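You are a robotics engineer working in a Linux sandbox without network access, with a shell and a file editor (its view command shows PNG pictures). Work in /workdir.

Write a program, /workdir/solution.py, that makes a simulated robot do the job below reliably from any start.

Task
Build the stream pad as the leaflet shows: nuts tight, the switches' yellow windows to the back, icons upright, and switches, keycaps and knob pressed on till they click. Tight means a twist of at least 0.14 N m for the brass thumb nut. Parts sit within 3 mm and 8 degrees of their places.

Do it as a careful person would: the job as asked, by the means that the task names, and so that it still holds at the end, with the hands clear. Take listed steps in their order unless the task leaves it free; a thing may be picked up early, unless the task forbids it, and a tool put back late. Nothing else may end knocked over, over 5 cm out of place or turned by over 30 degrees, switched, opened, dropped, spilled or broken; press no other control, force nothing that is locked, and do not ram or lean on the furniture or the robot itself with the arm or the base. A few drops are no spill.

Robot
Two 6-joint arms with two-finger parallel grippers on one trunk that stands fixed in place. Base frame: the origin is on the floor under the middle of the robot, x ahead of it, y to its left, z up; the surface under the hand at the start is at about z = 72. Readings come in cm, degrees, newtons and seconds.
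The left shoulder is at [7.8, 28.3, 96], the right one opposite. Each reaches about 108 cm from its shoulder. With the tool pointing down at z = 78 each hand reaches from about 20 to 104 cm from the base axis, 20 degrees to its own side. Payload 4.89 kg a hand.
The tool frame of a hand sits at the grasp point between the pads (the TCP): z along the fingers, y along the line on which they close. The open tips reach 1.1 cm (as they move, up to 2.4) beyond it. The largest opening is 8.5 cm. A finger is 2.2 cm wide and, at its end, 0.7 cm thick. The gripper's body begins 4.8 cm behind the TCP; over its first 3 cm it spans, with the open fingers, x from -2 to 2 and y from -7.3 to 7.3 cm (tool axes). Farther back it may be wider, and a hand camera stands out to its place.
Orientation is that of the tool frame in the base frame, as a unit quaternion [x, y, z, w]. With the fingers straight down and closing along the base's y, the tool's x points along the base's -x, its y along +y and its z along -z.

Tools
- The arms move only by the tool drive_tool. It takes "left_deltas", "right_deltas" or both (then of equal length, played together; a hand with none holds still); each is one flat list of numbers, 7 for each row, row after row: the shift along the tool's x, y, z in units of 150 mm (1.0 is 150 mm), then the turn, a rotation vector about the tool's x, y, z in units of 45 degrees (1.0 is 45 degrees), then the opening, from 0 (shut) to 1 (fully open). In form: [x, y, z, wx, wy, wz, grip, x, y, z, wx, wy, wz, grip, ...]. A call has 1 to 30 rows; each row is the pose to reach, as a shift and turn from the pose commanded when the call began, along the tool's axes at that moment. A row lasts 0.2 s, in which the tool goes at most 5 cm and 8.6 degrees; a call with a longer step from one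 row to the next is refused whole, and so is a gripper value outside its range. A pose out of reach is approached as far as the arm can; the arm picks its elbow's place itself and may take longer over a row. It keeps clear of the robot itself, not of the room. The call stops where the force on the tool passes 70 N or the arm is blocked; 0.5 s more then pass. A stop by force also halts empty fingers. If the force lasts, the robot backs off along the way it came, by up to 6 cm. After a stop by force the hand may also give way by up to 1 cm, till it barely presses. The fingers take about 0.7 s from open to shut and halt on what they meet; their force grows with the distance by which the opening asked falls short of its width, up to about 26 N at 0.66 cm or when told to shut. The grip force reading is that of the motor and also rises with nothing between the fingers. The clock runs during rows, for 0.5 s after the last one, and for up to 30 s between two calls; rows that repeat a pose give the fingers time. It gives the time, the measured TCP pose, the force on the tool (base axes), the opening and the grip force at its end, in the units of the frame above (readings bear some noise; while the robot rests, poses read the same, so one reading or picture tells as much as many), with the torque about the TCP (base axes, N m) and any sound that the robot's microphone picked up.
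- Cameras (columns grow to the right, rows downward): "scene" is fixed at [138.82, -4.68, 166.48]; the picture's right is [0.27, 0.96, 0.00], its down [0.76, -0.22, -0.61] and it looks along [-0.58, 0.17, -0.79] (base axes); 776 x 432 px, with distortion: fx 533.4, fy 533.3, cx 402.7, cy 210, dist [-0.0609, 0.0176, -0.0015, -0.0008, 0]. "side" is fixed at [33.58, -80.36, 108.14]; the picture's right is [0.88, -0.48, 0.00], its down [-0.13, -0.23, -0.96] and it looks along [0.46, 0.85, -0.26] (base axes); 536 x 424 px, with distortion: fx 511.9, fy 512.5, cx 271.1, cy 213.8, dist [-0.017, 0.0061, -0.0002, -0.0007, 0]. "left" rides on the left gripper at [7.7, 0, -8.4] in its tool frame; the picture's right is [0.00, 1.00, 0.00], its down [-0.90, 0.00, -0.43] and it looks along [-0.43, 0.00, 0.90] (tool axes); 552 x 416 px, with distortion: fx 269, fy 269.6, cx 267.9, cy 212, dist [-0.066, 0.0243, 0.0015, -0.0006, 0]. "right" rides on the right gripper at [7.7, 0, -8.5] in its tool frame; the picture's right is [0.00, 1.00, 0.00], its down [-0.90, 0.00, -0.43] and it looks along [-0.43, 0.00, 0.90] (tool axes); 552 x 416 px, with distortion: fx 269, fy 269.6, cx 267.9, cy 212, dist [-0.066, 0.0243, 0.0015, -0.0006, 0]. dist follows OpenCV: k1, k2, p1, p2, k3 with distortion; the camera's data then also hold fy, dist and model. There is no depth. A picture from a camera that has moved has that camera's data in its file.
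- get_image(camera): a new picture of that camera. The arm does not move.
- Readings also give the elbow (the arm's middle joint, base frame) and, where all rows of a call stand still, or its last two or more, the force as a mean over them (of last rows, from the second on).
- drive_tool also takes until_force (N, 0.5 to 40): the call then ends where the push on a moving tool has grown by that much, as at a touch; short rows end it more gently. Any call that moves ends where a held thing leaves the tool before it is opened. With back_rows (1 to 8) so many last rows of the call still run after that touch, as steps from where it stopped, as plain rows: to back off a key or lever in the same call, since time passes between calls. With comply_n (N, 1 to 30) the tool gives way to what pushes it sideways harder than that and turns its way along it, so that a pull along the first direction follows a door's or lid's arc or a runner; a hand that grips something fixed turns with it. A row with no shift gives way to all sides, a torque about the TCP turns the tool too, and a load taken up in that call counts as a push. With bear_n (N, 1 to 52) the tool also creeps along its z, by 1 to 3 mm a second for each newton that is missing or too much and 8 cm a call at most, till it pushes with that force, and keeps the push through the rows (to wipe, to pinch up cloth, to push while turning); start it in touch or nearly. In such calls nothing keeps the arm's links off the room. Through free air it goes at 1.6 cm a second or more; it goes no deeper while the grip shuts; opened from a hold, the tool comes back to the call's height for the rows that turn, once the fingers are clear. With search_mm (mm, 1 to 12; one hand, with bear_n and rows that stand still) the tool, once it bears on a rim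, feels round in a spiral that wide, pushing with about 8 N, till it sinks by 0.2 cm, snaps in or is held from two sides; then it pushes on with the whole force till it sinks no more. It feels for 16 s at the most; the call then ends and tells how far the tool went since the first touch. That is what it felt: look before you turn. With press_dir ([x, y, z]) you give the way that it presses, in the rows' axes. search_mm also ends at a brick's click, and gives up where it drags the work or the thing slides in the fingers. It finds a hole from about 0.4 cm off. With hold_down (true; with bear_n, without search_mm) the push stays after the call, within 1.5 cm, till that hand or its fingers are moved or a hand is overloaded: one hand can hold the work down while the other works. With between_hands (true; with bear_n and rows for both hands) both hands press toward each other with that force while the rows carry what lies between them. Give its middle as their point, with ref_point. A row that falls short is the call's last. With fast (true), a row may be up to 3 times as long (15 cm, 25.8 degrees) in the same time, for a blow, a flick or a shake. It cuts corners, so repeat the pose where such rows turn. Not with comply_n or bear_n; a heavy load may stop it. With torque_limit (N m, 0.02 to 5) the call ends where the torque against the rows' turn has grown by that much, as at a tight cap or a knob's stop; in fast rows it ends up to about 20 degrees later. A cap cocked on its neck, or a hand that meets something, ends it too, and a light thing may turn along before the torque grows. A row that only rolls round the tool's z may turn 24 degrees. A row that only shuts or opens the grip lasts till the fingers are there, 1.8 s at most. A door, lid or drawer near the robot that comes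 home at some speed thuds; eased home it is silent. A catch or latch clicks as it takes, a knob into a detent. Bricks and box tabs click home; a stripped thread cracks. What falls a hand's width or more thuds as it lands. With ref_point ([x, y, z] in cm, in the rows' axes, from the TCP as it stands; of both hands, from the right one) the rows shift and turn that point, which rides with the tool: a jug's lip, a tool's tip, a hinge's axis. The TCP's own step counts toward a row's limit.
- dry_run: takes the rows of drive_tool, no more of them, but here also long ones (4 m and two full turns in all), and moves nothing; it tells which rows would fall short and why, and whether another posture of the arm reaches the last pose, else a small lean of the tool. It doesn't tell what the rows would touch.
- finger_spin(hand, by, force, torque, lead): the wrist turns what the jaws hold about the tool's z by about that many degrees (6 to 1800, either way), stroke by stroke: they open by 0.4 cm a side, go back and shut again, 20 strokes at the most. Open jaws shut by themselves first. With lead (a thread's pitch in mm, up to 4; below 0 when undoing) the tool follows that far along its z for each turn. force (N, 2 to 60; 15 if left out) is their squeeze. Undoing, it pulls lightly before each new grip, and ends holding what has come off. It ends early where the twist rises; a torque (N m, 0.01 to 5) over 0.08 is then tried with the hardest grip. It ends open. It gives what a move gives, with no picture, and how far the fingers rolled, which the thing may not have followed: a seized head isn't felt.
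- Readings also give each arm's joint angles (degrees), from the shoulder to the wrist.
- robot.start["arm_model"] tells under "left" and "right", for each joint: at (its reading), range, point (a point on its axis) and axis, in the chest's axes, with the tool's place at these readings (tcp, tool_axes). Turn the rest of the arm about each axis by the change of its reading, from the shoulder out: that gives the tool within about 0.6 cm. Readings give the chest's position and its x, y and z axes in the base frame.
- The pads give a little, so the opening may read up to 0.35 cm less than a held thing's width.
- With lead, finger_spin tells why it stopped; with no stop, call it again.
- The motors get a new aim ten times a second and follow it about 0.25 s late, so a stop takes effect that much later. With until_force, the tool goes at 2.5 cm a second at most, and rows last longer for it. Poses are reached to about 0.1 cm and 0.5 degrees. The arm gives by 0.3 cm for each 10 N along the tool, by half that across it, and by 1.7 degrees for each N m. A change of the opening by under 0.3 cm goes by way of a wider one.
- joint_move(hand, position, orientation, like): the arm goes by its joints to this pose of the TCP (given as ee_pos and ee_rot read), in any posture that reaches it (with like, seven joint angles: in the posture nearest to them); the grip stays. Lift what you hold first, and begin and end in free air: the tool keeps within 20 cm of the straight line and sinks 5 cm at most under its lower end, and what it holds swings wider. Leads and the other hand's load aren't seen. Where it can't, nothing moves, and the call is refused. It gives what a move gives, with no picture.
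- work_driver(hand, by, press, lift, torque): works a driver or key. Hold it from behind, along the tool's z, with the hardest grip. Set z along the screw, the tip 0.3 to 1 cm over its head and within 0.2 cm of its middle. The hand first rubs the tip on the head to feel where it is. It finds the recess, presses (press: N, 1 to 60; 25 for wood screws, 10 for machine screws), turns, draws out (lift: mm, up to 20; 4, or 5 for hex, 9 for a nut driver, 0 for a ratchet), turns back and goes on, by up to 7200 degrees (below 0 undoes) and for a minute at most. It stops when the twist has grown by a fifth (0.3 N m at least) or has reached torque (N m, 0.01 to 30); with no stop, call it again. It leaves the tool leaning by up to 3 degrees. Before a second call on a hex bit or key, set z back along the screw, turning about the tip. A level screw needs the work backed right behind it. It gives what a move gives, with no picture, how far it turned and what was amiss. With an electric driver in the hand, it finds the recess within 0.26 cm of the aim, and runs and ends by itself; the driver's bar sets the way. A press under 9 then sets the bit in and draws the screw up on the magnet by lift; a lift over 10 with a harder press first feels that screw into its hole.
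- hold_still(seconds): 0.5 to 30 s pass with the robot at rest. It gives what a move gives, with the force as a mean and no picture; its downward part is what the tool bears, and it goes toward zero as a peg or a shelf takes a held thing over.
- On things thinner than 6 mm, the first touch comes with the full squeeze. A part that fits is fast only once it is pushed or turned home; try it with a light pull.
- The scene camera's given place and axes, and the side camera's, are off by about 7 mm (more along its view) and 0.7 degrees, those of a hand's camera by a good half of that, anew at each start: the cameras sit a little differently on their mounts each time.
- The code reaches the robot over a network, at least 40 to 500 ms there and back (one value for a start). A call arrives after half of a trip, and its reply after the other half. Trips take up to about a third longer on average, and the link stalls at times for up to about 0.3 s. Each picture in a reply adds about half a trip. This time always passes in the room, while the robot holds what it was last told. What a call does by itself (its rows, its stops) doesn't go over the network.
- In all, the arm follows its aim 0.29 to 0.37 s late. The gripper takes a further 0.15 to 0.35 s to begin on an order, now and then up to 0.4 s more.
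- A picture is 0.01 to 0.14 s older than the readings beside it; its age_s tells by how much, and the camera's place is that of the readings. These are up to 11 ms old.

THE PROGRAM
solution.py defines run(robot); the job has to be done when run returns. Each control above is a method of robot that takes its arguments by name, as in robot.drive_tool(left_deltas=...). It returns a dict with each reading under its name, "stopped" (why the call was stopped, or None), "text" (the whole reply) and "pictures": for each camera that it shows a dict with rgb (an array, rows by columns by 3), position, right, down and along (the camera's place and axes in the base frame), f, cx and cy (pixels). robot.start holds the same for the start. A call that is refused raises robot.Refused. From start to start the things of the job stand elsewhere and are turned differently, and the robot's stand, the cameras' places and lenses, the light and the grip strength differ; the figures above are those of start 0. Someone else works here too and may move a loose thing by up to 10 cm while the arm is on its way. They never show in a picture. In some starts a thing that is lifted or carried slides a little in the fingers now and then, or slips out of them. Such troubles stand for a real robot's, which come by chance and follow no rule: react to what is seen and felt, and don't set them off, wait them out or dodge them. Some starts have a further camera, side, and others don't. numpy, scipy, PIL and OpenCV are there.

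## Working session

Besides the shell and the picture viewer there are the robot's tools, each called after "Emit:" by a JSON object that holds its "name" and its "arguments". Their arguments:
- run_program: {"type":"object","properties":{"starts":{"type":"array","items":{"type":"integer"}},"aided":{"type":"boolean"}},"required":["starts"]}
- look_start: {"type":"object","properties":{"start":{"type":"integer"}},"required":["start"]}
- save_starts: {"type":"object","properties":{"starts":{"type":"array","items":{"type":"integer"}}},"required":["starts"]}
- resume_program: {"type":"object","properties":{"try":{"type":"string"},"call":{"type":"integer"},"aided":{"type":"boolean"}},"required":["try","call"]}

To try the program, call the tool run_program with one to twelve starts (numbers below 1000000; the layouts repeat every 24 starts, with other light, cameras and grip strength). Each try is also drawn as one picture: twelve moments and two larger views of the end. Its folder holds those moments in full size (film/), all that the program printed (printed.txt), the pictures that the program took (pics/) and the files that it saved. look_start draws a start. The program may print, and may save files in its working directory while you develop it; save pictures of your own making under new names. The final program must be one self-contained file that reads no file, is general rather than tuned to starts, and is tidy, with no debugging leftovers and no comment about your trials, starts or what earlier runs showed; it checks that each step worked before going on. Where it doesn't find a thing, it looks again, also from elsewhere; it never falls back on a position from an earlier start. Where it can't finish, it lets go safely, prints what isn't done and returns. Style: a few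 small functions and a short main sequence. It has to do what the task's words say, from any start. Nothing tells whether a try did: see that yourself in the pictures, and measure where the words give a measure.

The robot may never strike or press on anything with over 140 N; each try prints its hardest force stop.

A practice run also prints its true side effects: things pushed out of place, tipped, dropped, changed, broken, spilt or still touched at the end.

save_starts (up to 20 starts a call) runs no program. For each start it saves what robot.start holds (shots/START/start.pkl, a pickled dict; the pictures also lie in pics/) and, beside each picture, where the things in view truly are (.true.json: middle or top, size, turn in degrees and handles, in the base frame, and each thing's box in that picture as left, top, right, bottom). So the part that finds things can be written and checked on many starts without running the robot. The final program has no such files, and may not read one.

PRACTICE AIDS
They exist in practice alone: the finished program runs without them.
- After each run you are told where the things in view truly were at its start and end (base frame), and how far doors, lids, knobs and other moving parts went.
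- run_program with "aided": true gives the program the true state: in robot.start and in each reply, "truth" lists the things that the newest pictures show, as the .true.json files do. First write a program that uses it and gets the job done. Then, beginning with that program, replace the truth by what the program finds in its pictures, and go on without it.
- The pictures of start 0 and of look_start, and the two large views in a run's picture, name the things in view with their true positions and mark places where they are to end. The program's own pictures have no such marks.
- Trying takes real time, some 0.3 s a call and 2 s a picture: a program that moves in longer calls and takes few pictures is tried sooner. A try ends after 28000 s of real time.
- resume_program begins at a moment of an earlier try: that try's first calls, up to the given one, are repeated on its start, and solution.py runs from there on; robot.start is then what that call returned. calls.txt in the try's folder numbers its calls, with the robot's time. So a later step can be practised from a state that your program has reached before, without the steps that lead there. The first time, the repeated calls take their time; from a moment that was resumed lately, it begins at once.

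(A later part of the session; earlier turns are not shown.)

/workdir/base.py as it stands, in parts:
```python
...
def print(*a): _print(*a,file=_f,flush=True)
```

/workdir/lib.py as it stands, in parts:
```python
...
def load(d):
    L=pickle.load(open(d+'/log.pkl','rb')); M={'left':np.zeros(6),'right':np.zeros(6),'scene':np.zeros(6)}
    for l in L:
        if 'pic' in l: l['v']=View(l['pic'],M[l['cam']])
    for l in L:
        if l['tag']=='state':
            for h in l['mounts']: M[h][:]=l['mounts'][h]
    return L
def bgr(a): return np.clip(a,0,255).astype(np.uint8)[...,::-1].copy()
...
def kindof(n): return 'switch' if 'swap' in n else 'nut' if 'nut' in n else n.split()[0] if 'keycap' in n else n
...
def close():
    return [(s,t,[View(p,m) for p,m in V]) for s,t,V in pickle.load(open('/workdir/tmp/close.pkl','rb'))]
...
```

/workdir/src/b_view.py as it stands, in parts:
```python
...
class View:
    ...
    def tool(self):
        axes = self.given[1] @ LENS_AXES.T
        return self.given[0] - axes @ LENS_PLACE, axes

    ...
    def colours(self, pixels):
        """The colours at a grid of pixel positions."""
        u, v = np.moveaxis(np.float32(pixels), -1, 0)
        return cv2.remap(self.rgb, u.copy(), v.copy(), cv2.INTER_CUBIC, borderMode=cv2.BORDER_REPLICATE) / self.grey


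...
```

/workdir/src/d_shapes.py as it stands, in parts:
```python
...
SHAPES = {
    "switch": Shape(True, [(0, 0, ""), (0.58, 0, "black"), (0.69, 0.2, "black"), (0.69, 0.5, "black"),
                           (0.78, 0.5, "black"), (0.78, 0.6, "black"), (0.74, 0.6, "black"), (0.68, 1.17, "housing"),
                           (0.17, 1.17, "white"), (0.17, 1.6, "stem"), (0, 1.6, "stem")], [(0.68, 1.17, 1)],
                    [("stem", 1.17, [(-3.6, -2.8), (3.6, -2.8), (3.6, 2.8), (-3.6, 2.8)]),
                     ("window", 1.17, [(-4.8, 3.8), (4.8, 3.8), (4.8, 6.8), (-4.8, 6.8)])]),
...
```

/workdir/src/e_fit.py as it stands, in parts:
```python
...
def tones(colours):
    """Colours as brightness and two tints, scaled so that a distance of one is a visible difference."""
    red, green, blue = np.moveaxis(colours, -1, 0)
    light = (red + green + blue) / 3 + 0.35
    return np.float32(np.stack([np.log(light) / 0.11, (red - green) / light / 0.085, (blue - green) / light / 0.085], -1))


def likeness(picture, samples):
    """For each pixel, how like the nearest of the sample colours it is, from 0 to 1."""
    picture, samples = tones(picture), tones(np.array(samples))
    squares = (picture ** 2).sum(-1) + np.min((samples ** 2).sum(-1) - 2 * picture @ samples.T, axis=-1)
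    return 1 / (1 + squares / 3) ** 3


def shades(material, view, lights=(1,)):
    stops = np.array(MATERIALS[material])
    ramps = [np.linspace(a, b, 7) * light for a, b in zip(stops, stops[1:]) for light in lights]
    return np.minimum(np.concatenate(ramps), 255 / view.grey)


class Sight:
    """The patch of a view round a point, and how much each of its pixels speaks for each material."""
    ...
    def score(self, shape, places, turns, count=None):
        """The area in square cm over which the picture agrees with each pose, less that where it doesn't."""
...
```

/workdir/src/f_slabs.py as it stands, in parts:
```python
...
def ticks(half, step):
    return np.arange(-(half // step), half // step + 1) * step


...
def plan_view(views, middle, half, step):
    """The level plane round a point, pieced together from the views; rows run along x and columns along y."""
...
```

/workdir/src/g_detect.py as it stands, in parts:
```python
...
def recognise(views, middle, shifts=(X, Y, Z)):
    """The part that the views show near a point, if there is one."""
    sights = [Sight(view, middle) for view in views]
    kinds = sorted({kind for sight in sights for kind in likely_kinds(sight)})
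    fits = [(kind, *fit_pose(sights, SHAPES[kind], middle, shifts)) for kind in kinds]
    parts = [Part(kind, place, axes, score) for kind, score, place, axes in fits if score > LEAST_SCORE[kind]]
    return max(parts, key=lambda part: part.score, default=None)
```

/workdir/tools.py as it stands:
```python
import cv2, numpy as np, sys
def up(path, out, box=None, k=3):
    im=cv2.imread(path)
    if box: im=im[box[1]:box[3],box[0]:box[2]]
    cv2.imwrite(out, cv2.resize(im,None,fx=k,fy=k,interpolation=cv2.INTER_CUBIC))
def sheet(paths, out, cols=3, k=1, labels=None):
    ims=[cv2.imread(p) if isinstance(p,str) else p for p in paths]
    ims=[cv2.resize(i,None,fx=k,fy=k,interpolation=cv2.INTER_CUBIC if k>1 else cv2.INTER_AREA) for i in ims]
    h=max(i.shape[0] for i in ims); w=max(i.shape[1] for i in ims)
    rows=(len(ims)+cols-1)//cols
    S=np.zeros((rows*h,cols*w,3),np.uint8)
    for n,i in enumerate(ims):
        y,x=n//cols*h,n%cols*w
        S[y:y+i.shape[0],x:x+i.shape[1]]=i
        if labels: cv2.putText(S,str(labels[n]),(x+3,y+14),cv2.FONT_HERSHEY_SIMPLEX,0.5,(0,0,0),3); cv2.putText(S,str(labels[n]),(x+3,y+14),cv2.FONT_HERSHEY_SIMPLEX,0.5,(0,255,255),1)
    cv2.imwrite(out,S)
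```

View /workdir/start0/pics/000_scene.png

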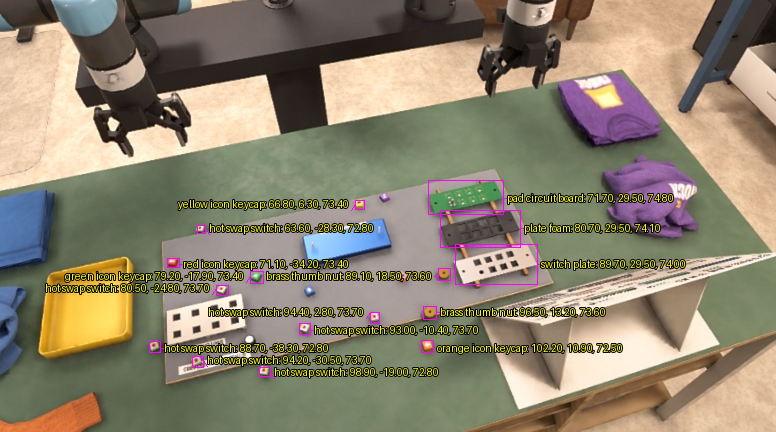

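```bash
cd /workdir && export OMP_NUM_THREADS=1 && cat t9.py | head -40; cat > t21.py <<'E'
from lib import *
C=close()
print(len(C))
for s,t,V in C:
    k=kindof(t['name'])
    if t.get('tilt',0)>5 or k=='switch':
        m=np.array(t['centre'],float)
        if k=='switch':
            sh=[]
            for v in V:
                S=Sight(v,m); mid=S.radius<1.2
                sh.append(np.mean(likeness(S.colours[mid],shades('stem',v))>.3))
        else: sh=[]
        if t.get('tilt',0)>5 or min(sh)<.06: print(s,k,m,t['tilt'],np.round(sh,3))
E
python3 t21.py
```

```text
from lib import *
import lib
if len(sys.argv)>1: lib.EW,lib.E0,lib.E1=map(float,sys.argv[1:4])
ims=[];lab=[];E={};rng=np.random.default_rng(1)
for s,t,V in close():
    k=kindof(t['name']); c=np.array(t['centre']); sh=SHAPES[k]
    if (s,k)==('29','knob') or (s,*np.round(c[:2])) in [('28',73,-26),('35',71,-29),('39',92,-1),('44',90,-34),('44',90,-35)]: continue
    S=[Sight(v,c+rng.normal(size=3)*.1) for v in V]; sc,p,R=fit_pose(S,sh,c+rng.normal(size=3)*.15); ti,ya=tiltyaw(R)
    tt=max(t['tilt'],0); known=t['tilt']>=0
    fl=72.9 if c[2]-sh.height/2>72.5 else 72
    su,pu,Ru=[[x] for x in fit_upright(S,sh,np.r_[c[:2]+rng.normal(size=2)*.2,fl+sh.height/2])]
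    if t['tilt']==0 and k!='nut' and abs(wrap(tiltyaw(Ru[0])[1]-t['yaw']))>5: print('UPYAW',s,k,tiltyaw(Ru[0])[1],t['yaw'])
    if t['tilt']<0 and su[0]/sc<.85: tt=ti
    if tt: E.setdefault('tilted',[]).append([sc,*((p-c)*known),abs(ti-tt),-su[0]/sc])
    bad=abs(ti-tt)>10 or (known and k!='nut' and tt<50 and abs(wrap(ya-t['yaw']))>6) or (known and np.linalg.norm(p-c)>.3)
    if tt==0 and not bad: E.setdefault(k if k in('switch','nut','knob') else 'cap',[]).append([sc,*((p-c)*known),abs(ti-tt),su[0]/sc,*((pu[0]-c)*known)[:2]])
    if bad:
        print('BAD' if bad else '   ',s,k,len(V),'sc %.2f up %.2f'%(sc,su[0]/sc),p-c,'tilt %.0f/%d yaw %.0f/%d'%(ti,t['tilt'],ya,t['yaw']))
    if bad: ims.append(np.concatenate([draw(x,sh,p,R) for x in S],0)); lab.append(f'{s} {k}')
for k,e in E.items(): e=np.array(e); print(k,len(e),'mean',e.mean(0),'sd',e.std(0),'min score %.2f up %.2f'%(e[:,0].min(),e[:,5].min()))
if ims: sheet(ims[:15],'tmp/a.png',4,1.1,lab)
169
29 switch [ 69.4 -40.5  73.7] 0 [0.05 0.05]
29 switch [ 93.2 -36.4  72.7] 101 [0. 0.]
29 switch [ 88.5 -34.7  73.7] 0 [0.05 0.05]
29 switch [ 58.1 -18.4  72.8] 0 [0.05 0.06]
29 switch [61.2 -9.4 73.7] 0 [0.05 0.05]
29 switch [90.5 -1.6 73.7] 0 [0.03 0.04]
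29 switch [78.4  3.3 73.7] 0 [0.04 0.06]
29 orange [58.9  6.4 73. ] 29 []
43 switch [ 75.3 -44.   72.8] 0 [0.05 0.05]
43 switch [ 64.5 -38.9  73.7] 0 [0.05 0.05]
43 switch [ 91.  -28.3  73.7] 0 [0.05 0.05]
43 switch [ 58.3 -25.6  72.8] 0 [0.05 0.05]
43 switch [ 57.7 -20.5  72.8] 0 [0.05 0.06]
43 switch [ 80.8 -14.7  73.7] 0 [0.06 0.05]
43 switch [86.6  2.4 73.7] 0 [0.05 0.05]
43 nut [93.  13.6 73. ] 90 []
27 switch [ 84.9 -43.7  72.8] 0 [0.06 0.05]
27 switch [ 75.4 -29.   73.7] 0 [0.05 0.06]
27 switch [ 72.8 -25.5  73.7] 0 [0.05 0.04]
27 red [ 68.5 -22.7  72.9] 32 []
27 switch [100.7 -17.8  73.7] 0 [0.01 0.04]
27 switch [ 66.4 -12.3  72.7] 143 [0. 0.]
27 switch [89.4 -8.7 73.7] 0 [0.04 0.05]
27 switch [70.3 -3.7 73.7] 0 [0.03 0.05]
28 switch [ 76.5 -30.1  73.8] 17 [0.05 0.05]
28 switch [ 73.  -25.8  73.7] 0 [0.06 0.  ]
28 switch [ 93.2 -20.7  72.8] 0 [0.06 0.06]
28 switch [ 60.7 -14.7  73.7] 0 [0.04 0.04]
28 switch [ 66.4 -10.8  73.7] 0 [0.05 0.04]
28 switch [ 87.1 -10.6  73.7] 0 [0.04 0.06]
28 yellow [58.5 -0.2 72.9] 23 []
28 nut [58.3 14.3 73. ] 90 []
28 switch [86.3 16.2 73.7] 0 [0.04 0.06]
31 switch [ 60.8 -35.6  73.7] 0 [0.06 0.05]
31 switch [ 60.4 -25.1  73.7] 0 [0.05 0.05]
31 switch [ 72.5 -24.9  73.7] 0 [0.04 0.06]
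31 switch [ 63.3 -21.   73.7] 0 [0.04 0.05]
31 switch [ 62.2 -16.7  73.7] 0 [0.05 0.05]
31 switch [89.4 -9.7 73.7] 0 [0.05 0.04]
31 red [58.9 -0.4 73. ] 46 []
31 switch [92.7  1.3 72.8] 0 [0.06 0.03]
33 switch [ 74.7 -37.9  72.8] 0 [0.04 0.05]
33 switch [ 94.5 -21.6  73.7] 0 [0.04 0.05]
33 switch [ 70.9 -20.4  73.7] 0 [0.04 0.06]
33 switch [ 65.7 -19.5  73.7] 0 [0.04 0.03]
33 orange [ 63.9 -18.2  72.9] 41 []
33 switch [ 88.2 -12.3  73.7] 0 [0.05 0.04]
33 switch [61.2 -9.9 72.8] 0 [0.02 0.02]
33 red [97.5 -0.7 73. ] 43 []
33 switch [89.2 11.5 73.7] 0 [0.05 0.05]
35 switch [ 66.5 -29.3  73.7] 0 [0.05 0.03]
35 switch [ 70.6 -29.   73.7] 0 [0. 0.]
35 switch [ 81.2 -19.3  73.7] 0 [0.05 0.05]
35 switch [ 93.9 -18.7  73.7] 0 [0.04 0.05]
35 switch [ 62.4 -18.5  72.7] 101 [0.   0.02]
35 switch [77.  -8.8 73.7] 0 [0.05 0.04]
35 switch [78.3 -4.9 73.7] 0 [0.05 0.05]
35 red [97.5 -0.4 72.9] 41 []
37 switch [ 97.6 -30.   72.7] 143 [0. 0.]
37 switch [ 69.5 -25.1  73.7] 0 [0.05 0.05]
37 switch [83.2 -9.1 73.7] 0 [0.05 0.05]
37 switch [61.8 -2.8 72.8] 0 [0.04 0.03]
37 switch [65.2 -0.7 73.7] 0 [0.03 0.05]
37 switch [65.6  3.7 73.7] 0 [0.05 0.04]
37 switch [61.   6.1 72.8] 0 [0.03 0.05]
39 switch [ 89.5 -24.5  72.8] 0 [0.05 0.05]
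39 switch [ 98.8 -23.1  72.8] 0 [0.02 0.05]
39 switch [ 85.1 -13.7  73.7] 0 [0.05 0.05]
39 switch [92.3 -0.7 73.7] 0 [0.05 0.  ]
39 green [68.7 -0.1 72.9] 34 []
39 switch [75.8  5.1 73.7] 0 [0.06 0.05]
39 switch [71.1  7.9 73.7] 0 [0.05 0.06]
39 switch [92.3 24.4 73.7] 0 [0.05 0.06]
44 switch [ 90.3 -34.5  72.8] 0 [0. 0.]
44 orange [ 81.6 -32.7  72.8] 99 []
44 switch [ 63.  -24.5  73.7] 0 [0.06 0.05]
44 switch [ 92.6 -19.5  72.8] 0 [0.04 0.06]
44 switch [ 66.  -17.1  73.7] 0 [0.04 0.05]
44 switch [ 94.  -12.4  72.7] 101 [0. 0.]
44 switch [90.2 -8.1 73.7] 0 [0.05 0.06]
44 switch [80.8  3.4 73.7] 0 [0.06 0.03]
```

```bash
cd /workdir && grep -an "moved" -B4 runs/018_start0/log.txt | cut -c1-150 | head -40; sed -n 1,12p runs/018_start0/printed.txt | cut -c1-300; ls runs/018_start0 runs/018_start0/film; grep -a "^6[0-5] " runs/017_start2/log.txt | cut -c1-200
```

```text
224-! bring in right [0.   0.   2.09] 2.6969561174744414 tool z [ 0.   -0.14 -0.99] end 0.6018960658469901
225-404 ! r t885  [ 94.69 -32.61  78.7 ] F [-0.9  1.2 -0.9] w 2.72 
226-405   r t886  [ 94.8  -32.55  77.55] F [-0.6 -0.7 -0.5] w 2.72 
227-406 pic right
228:! TROUBLE it has been moved
--
354-! bring in left [0.   0.   2.59] 2.6431940038067454 tool z [ 0.39  0.36 -0.85] end -58.0
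355-512 ! l t1038  [88.67 -1.47 78.76] F [ 0.   1.  -0.5] w 2.65 
356-513   l t1039  [88.65 -1.56 77.54] F [-0.7 -0.8  0.2] w 2.65 
357-514 pic left
358:! TROUBLE it has been moved
--
364-! bring in left [0.   0.   2.59] 2.6013962464780116 tool z [ 0.39  0.36 -0.85] end -58.0
365-519 ! l t1047  [88.64 -1.41 78.82] F [-0.3 -0.1 -0.4] w 2.58 
366-520   l t1048  [88.65 -1.54 77.6 ] F [ 0.3 -0.1 -0.7] w 2.58 
367-521 pic left
368:! TROUBLE it has been moved
--
374-! bring in left [0.   0.   2.59] 2.665017189790202 tool z [ 0.4   0.35 -0.85] end -58.0
375-526 ! l t1058  [88.71 -1.37 78.73] F [-0.1 -0.2  0.7] w 2.64 
376-527   l t1060  [88.6  -1.35 77.67] F [ 0.2 -0.1  0. ] w 2.64 
377-528 pic left
378:! TROUBLE it has been moved
runs/018_start0:
calls.txt
film
film.png
log.pkl
log.txt
pics
printed.txt
solution.py

runs/018_start0/film:
00_0s.png
01_39s.png
02_77s.png
03_113s.png
04_160s.png
05_224s.png
06_326s.png
07_619s.png
08_853s.png
09_1109s.png
10_1231s.png
11_1432s.png
60 ! l t89  [71.65 29.5  75.56] F [ 0.6 -0.9  0.9] w 5.4 
61   l t90  [71.58 29.49 78.05] F [0.  0.  0.1] w 5.4 
62   l t91  [71.56 29.49 80.81] F [-0.4 -0.1  0. ] w 5.4 
63 ! l t93  [74.59 12.19 80.87] F [-0.3  1.3  0. ] w 1.42 STOP stopped in row 6 (left hand): the held thing left the tool; the commanded pose is now the measured one
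64 ! l t99  [75.83  0.65 83.02] F [0.  0.2 0.3] w 8.51 
65 pic left
```

```bash
cd /workdir && export OMP_NUM_THREADS=1 && cat > t22.py <<'E'
from lib import *
def relief(views, ground):
    plans = [cv2.GaussianBlur(tones(plan_view([view], ground, (1.3, 1.3), 0.07)), (0, 0), 2) for view in views]
    d=plans[0]-plans[-1]
    return np.linalg.norm(d-np.median(d,axis=(0,1)), axis=-1).mean(),plans
E={}
for s,t,V in close():
    k=kindof(t['name']); c=np.array(t['centre']); fl=72.9 if c[2]>73.2 else 72
    E.setdefault(k,[]).append(relief(V,np.r_[c[:2],fl])[0])
for k in E: print(k,np.sort(E[k])[:6],np.median(E[k]))
L=load('runs/018_start0'); M=[l for l in L if l['tag']=='check'][0]['hands']
P=[l for l in L if l['tag']=='pic']
for l in P: l['v'].mount[:]=M[l['cam']]['mount']
Q={l['n']:l['v'] for l in P}
print([n for n in Q if 395<n<440 or 486<n<535])
V=[Q[n] for n in Q if 399<n<404]
for y in (-36,-35,-34,-33,-32,-30.6): print(y,relief(V,np.array([94.4,y,72.88]))[0])
ims=[bgr(v.rgb) for v in V]+[bgr(Q[n].rgb) for n in (406,514)]
sheet(ims,'tmp/a.png',2,1.3)
for n in (514,521,528):
    W=[Q[m] for m in Q if m<n][-2:]
    p=recognise(W,np.array([89.6,-.6,73.6])); print(p.kind,p.place,p.tilt,p.score,[Sight(Q[n],p.place,sh).score(p.shape,p.place[None],p.axes[None]) for sh in (0,1)], Sight(Q[n],p.place+3*Y,1).score(p.shape,p.place[None]+3*Y,p.axes[None]))
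E
python3 t22.py
```

```text
blue [2.28 2.33 2.4  2.55 2.59 2.65] 2.619153
yellow [2.59 2.65 2.75 2.75 3.01 3.03] 3.0234797
switch [0.08 0.19 1.43 1.9  2.01 2.2 ] 2.8335586
red [2.84 2.97 3.42 3.73 3.95 4.11] 4.025403
knob [0.29 1.77 2.43 3.33 3.42 3.47] 3.4237704
green [2.53 2.64 2.68 2.76 2.77 2.99] 2.8801968
purple [1.94 2.25 2.38 2.39 2.54 2.61] 2.5769062
pink [1.95 2.09 2.12 2.44 2.53 2.58] 2.554747
nut [2.41 3.3  3.42 3.62 3.63 3.65] 3.8930984
orange [2.67 3.11 3.13 3.17 3.23 3.42] 3.3262787
[401, 403, 406, 408, 410, 413, 422, 432, 434, 436, 438, 490, 492, 494, 496, 499, 501, 503, 505, 507, 509, 511, 514, 516, 518, 521, 523, 525, 528, 530, 532]
-36 0.5787177
-35 0.16410445
-34 0.20769662
-33 0.3559013
-32 1.3202956
-30.6 2.2492867
switch [89.62 -0.58 73.56] 101.48449499961374 1.6133897 [array([-0.52], dtype=float32), array([0.14], dtype=float32)] [-1.03]
switch [89.6  -0.58 73.62] 100.64009927714622 1.6091586 [array([-0.49], dtype=float32), array([0.29], dtype=float32)] [-0.99]
switch [89.57 -0.59 73.6 ] 100.1898792105443 1.5880253 [array([-0.55], dtype=float32), array([0.4], dtype=float32)] [-1.03]
```

View /workdir/tmp/a.png

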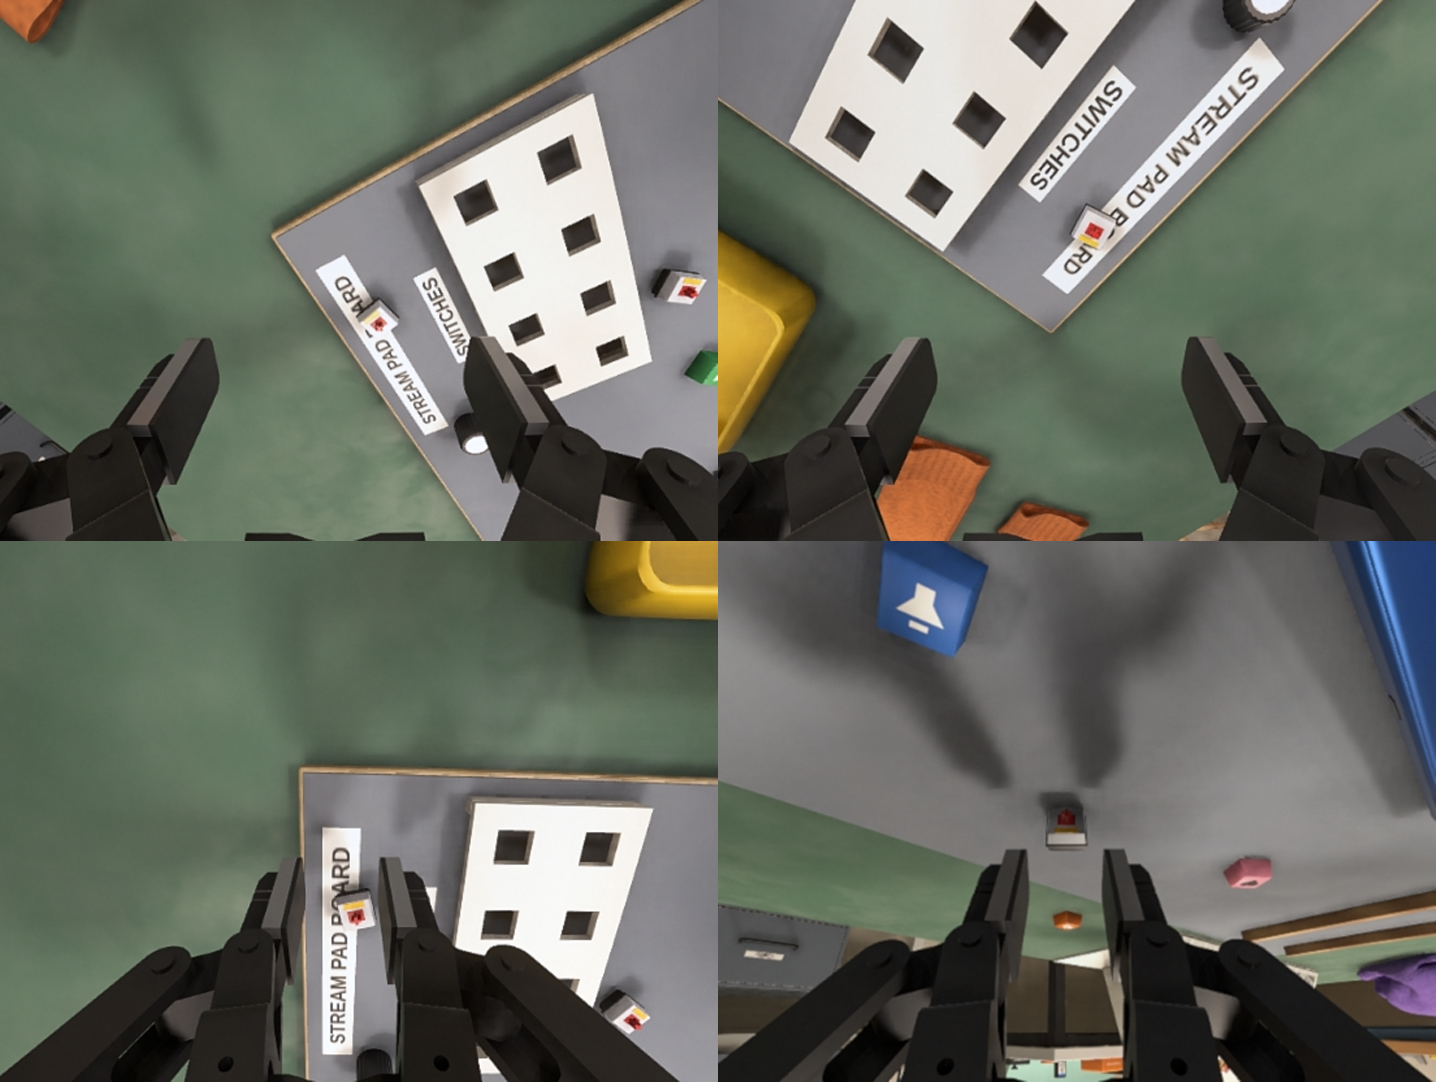

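```bash
cd /workdir && export OMP_NUM_THREADS=1 && cat t20.py; cat > t23.py <<'E'
from lib import *
np.set_printoptions(precision=1)
for d in sys.argv[1:]:
    L=load(d); M=[l for l in L if l['tag']=='check'][0]['hands']
    for l in L:
        if l['tag']=='pic': l['v'].mount[:]=M[l['cam']]['mount']; v=l['v']
        if l['tag']=='hold':
            place,axes=l['expected']; tool=v.tool[1]; sh=ticks(.75,.1); S=Sight(v,place,True)
            sc=S.score(SHAPES[l['kind']],place+np.outer(sh,tool[:,0]),np.tile(axes,(len(sh),1,1)))
            print('%-7s'%l['kind'],sc,'%.1f'%sh[sc.argmax()])
E
python3 t23.py runs/017_start0 runs/018_start0
```

```text
from lib import *
L=load(sys.argv[1]); small=[]
for i,l in enumerate(L):
    if l['tag']=='hold' and l['kind'] in('switch','knob'):
        v=L[i-1]['v']; S=Sight(v,l['expected'][0],True); sh=SHAPES[l['kind']]; a=draw(S,sh,*l['seen'])
        e=S.evidence(sh); names=list(sh.materials)
        m=np.stack([e[names.index(n)] if n in names else e[0] for n in('stem','window','white')],-1)[25:-25,25:-25]
        small.append(np.concatenate([bgr(S.colours[25:-25,25:-25]*220),a[:,96:192],bgr(m*127+128)],1))
sheet(small,'tmp/a.png',3,1.45)
nut     [1.9 2.1 2.3 2.6 2.8 3.2 4.1 4.8 4.8 3.7 2.8 2.6 2.7 2.2 1.6] 0.0
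nut     [1.9 2.1 2.4 2.6 2.8 3.4 4.3 4.7 4.3 3.1 2.5 2.3 2.3 1.6 1.2] 0.0
switch  [-0.6 -0.7 -0.6 -0.6 -0.7 -0.5  0.   0.4 -0.1 -0.5 -0.4 -0.4 -0.7 -0.8 -1. ] 0.0
switch  [-0.5 -0.5 -0.4 -0.5 -0.5 -0.1  0.5  0.3 -0.2 -0.4 -0.2 -0.4 -0.6 -0.7 -1. ] -0.1
switch  [-0.6 -0.6 -0.4 -0.5 -0.6 -0.3  0.2  0.5 -0.  -0.3 -0.3 -0.3 -0.7 -0.7 -0.8] 0.0
switch  [-0.6 -0.5 -0.4 -0.5 -0.5 -0.1  0.4  0.5 -0.1 -0.3 -0.2 -0.3 -0.6 -0.6 -0.9] 0.0
switch  [-0.1 -0.1  0.   0.1  0.2  0.1  0.3  0.5  0.  -0.2 -0.2 -0.1 -0.4 -0.5 -0.9] 0.0
switch  [-0.2 -0.2 -0.1 -0.1 -0.1  0.   0.3  0.4 -0.2 -0.3 -0.1 -0.3 -0.5 -0.6 -0.8] 0.0
switch  [-0.4 -0.4 -0.3 -0.4 -0.5 -0.3  0.2  0.4 -0.2 -0.4 -0.3 -0.2 -0.6 -0.7 -0.8] 0.0
switch  [-0.5 -0.6 -0.4 -0.4 -0.4 -0.2  0.2  0.1 -0.3 -0.3 -0.1 -0.4 -0.5 -0.8 -0.9] -0.1
switch  [-0.7 -0.8 -0.7 -0.3 -0.3 -0.5 -0.2  0.1 -0.2 -0.4 -0.3 -0.2 -0.4 -0.5 -0.8] 0.0
switch  [-0.4 -0.5 -0.5 -0.5 -0.6 -0.3  0.1  0.1 -0.4 -0.6 -0.3 -0.5 -0.8 -0.9 -1.1] -0.1
switch  [-0.6 -0.4 -0.4 -0.3 -0.3 -0.4 -0.1  0.  -0.3 -0.5 -0.2 -0.3 -0.5 -0.7 -0.9] 0.0
yellow  [-0.3 -0.2  0.1  0.3  0.6  0.8  1.1  1.5  1.3  0.8  0.4  0.1  0.1  0.2 -0.1] 0.0
orange  [1.  1.  1.1 1.2 1.4 1.7 2.  2.3 2.  1.5 1.1 0.8 0.7 0.8 0.6] 0.0
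red     [1.1 1.3 1.6 1.8 2.1 2.4 2.7 2.6 2.1 1.7 1.4 1.  0.9 1.3 0.7] -0.1
pink    [0.7 1.1 1.3 1.7 1.9 2.  2.4 3.  2.9 2.3 1.9 1.5 1.1 0.9 0.8] 0.0
purple  [0.9 1.  1.1 1.4 1.6 1.8 2.1 2.4 2.  1.5 1.2 0.9 0.8 1.  0.5] 0.0
blue    [0.9 1.2 1.3 1.3 1.6 2.  2.4 2.3 1.7 1.2 0.9 0.7 0.7 0.9 0.4] -0.1
green   [1.  1.1 1.4 1.6 1.8 2.1 2.5 2.4 1.8 1.3 1.1 0.9 0.8 1.  0.5] -0.1
knob    [-0.5 -0.5 -0.4 -0.3 -0.   0.4  0.7  0.5 -0.1 -0.5 -0.8 -1.  -1.2 -1.3 -1.6] -0.1
```

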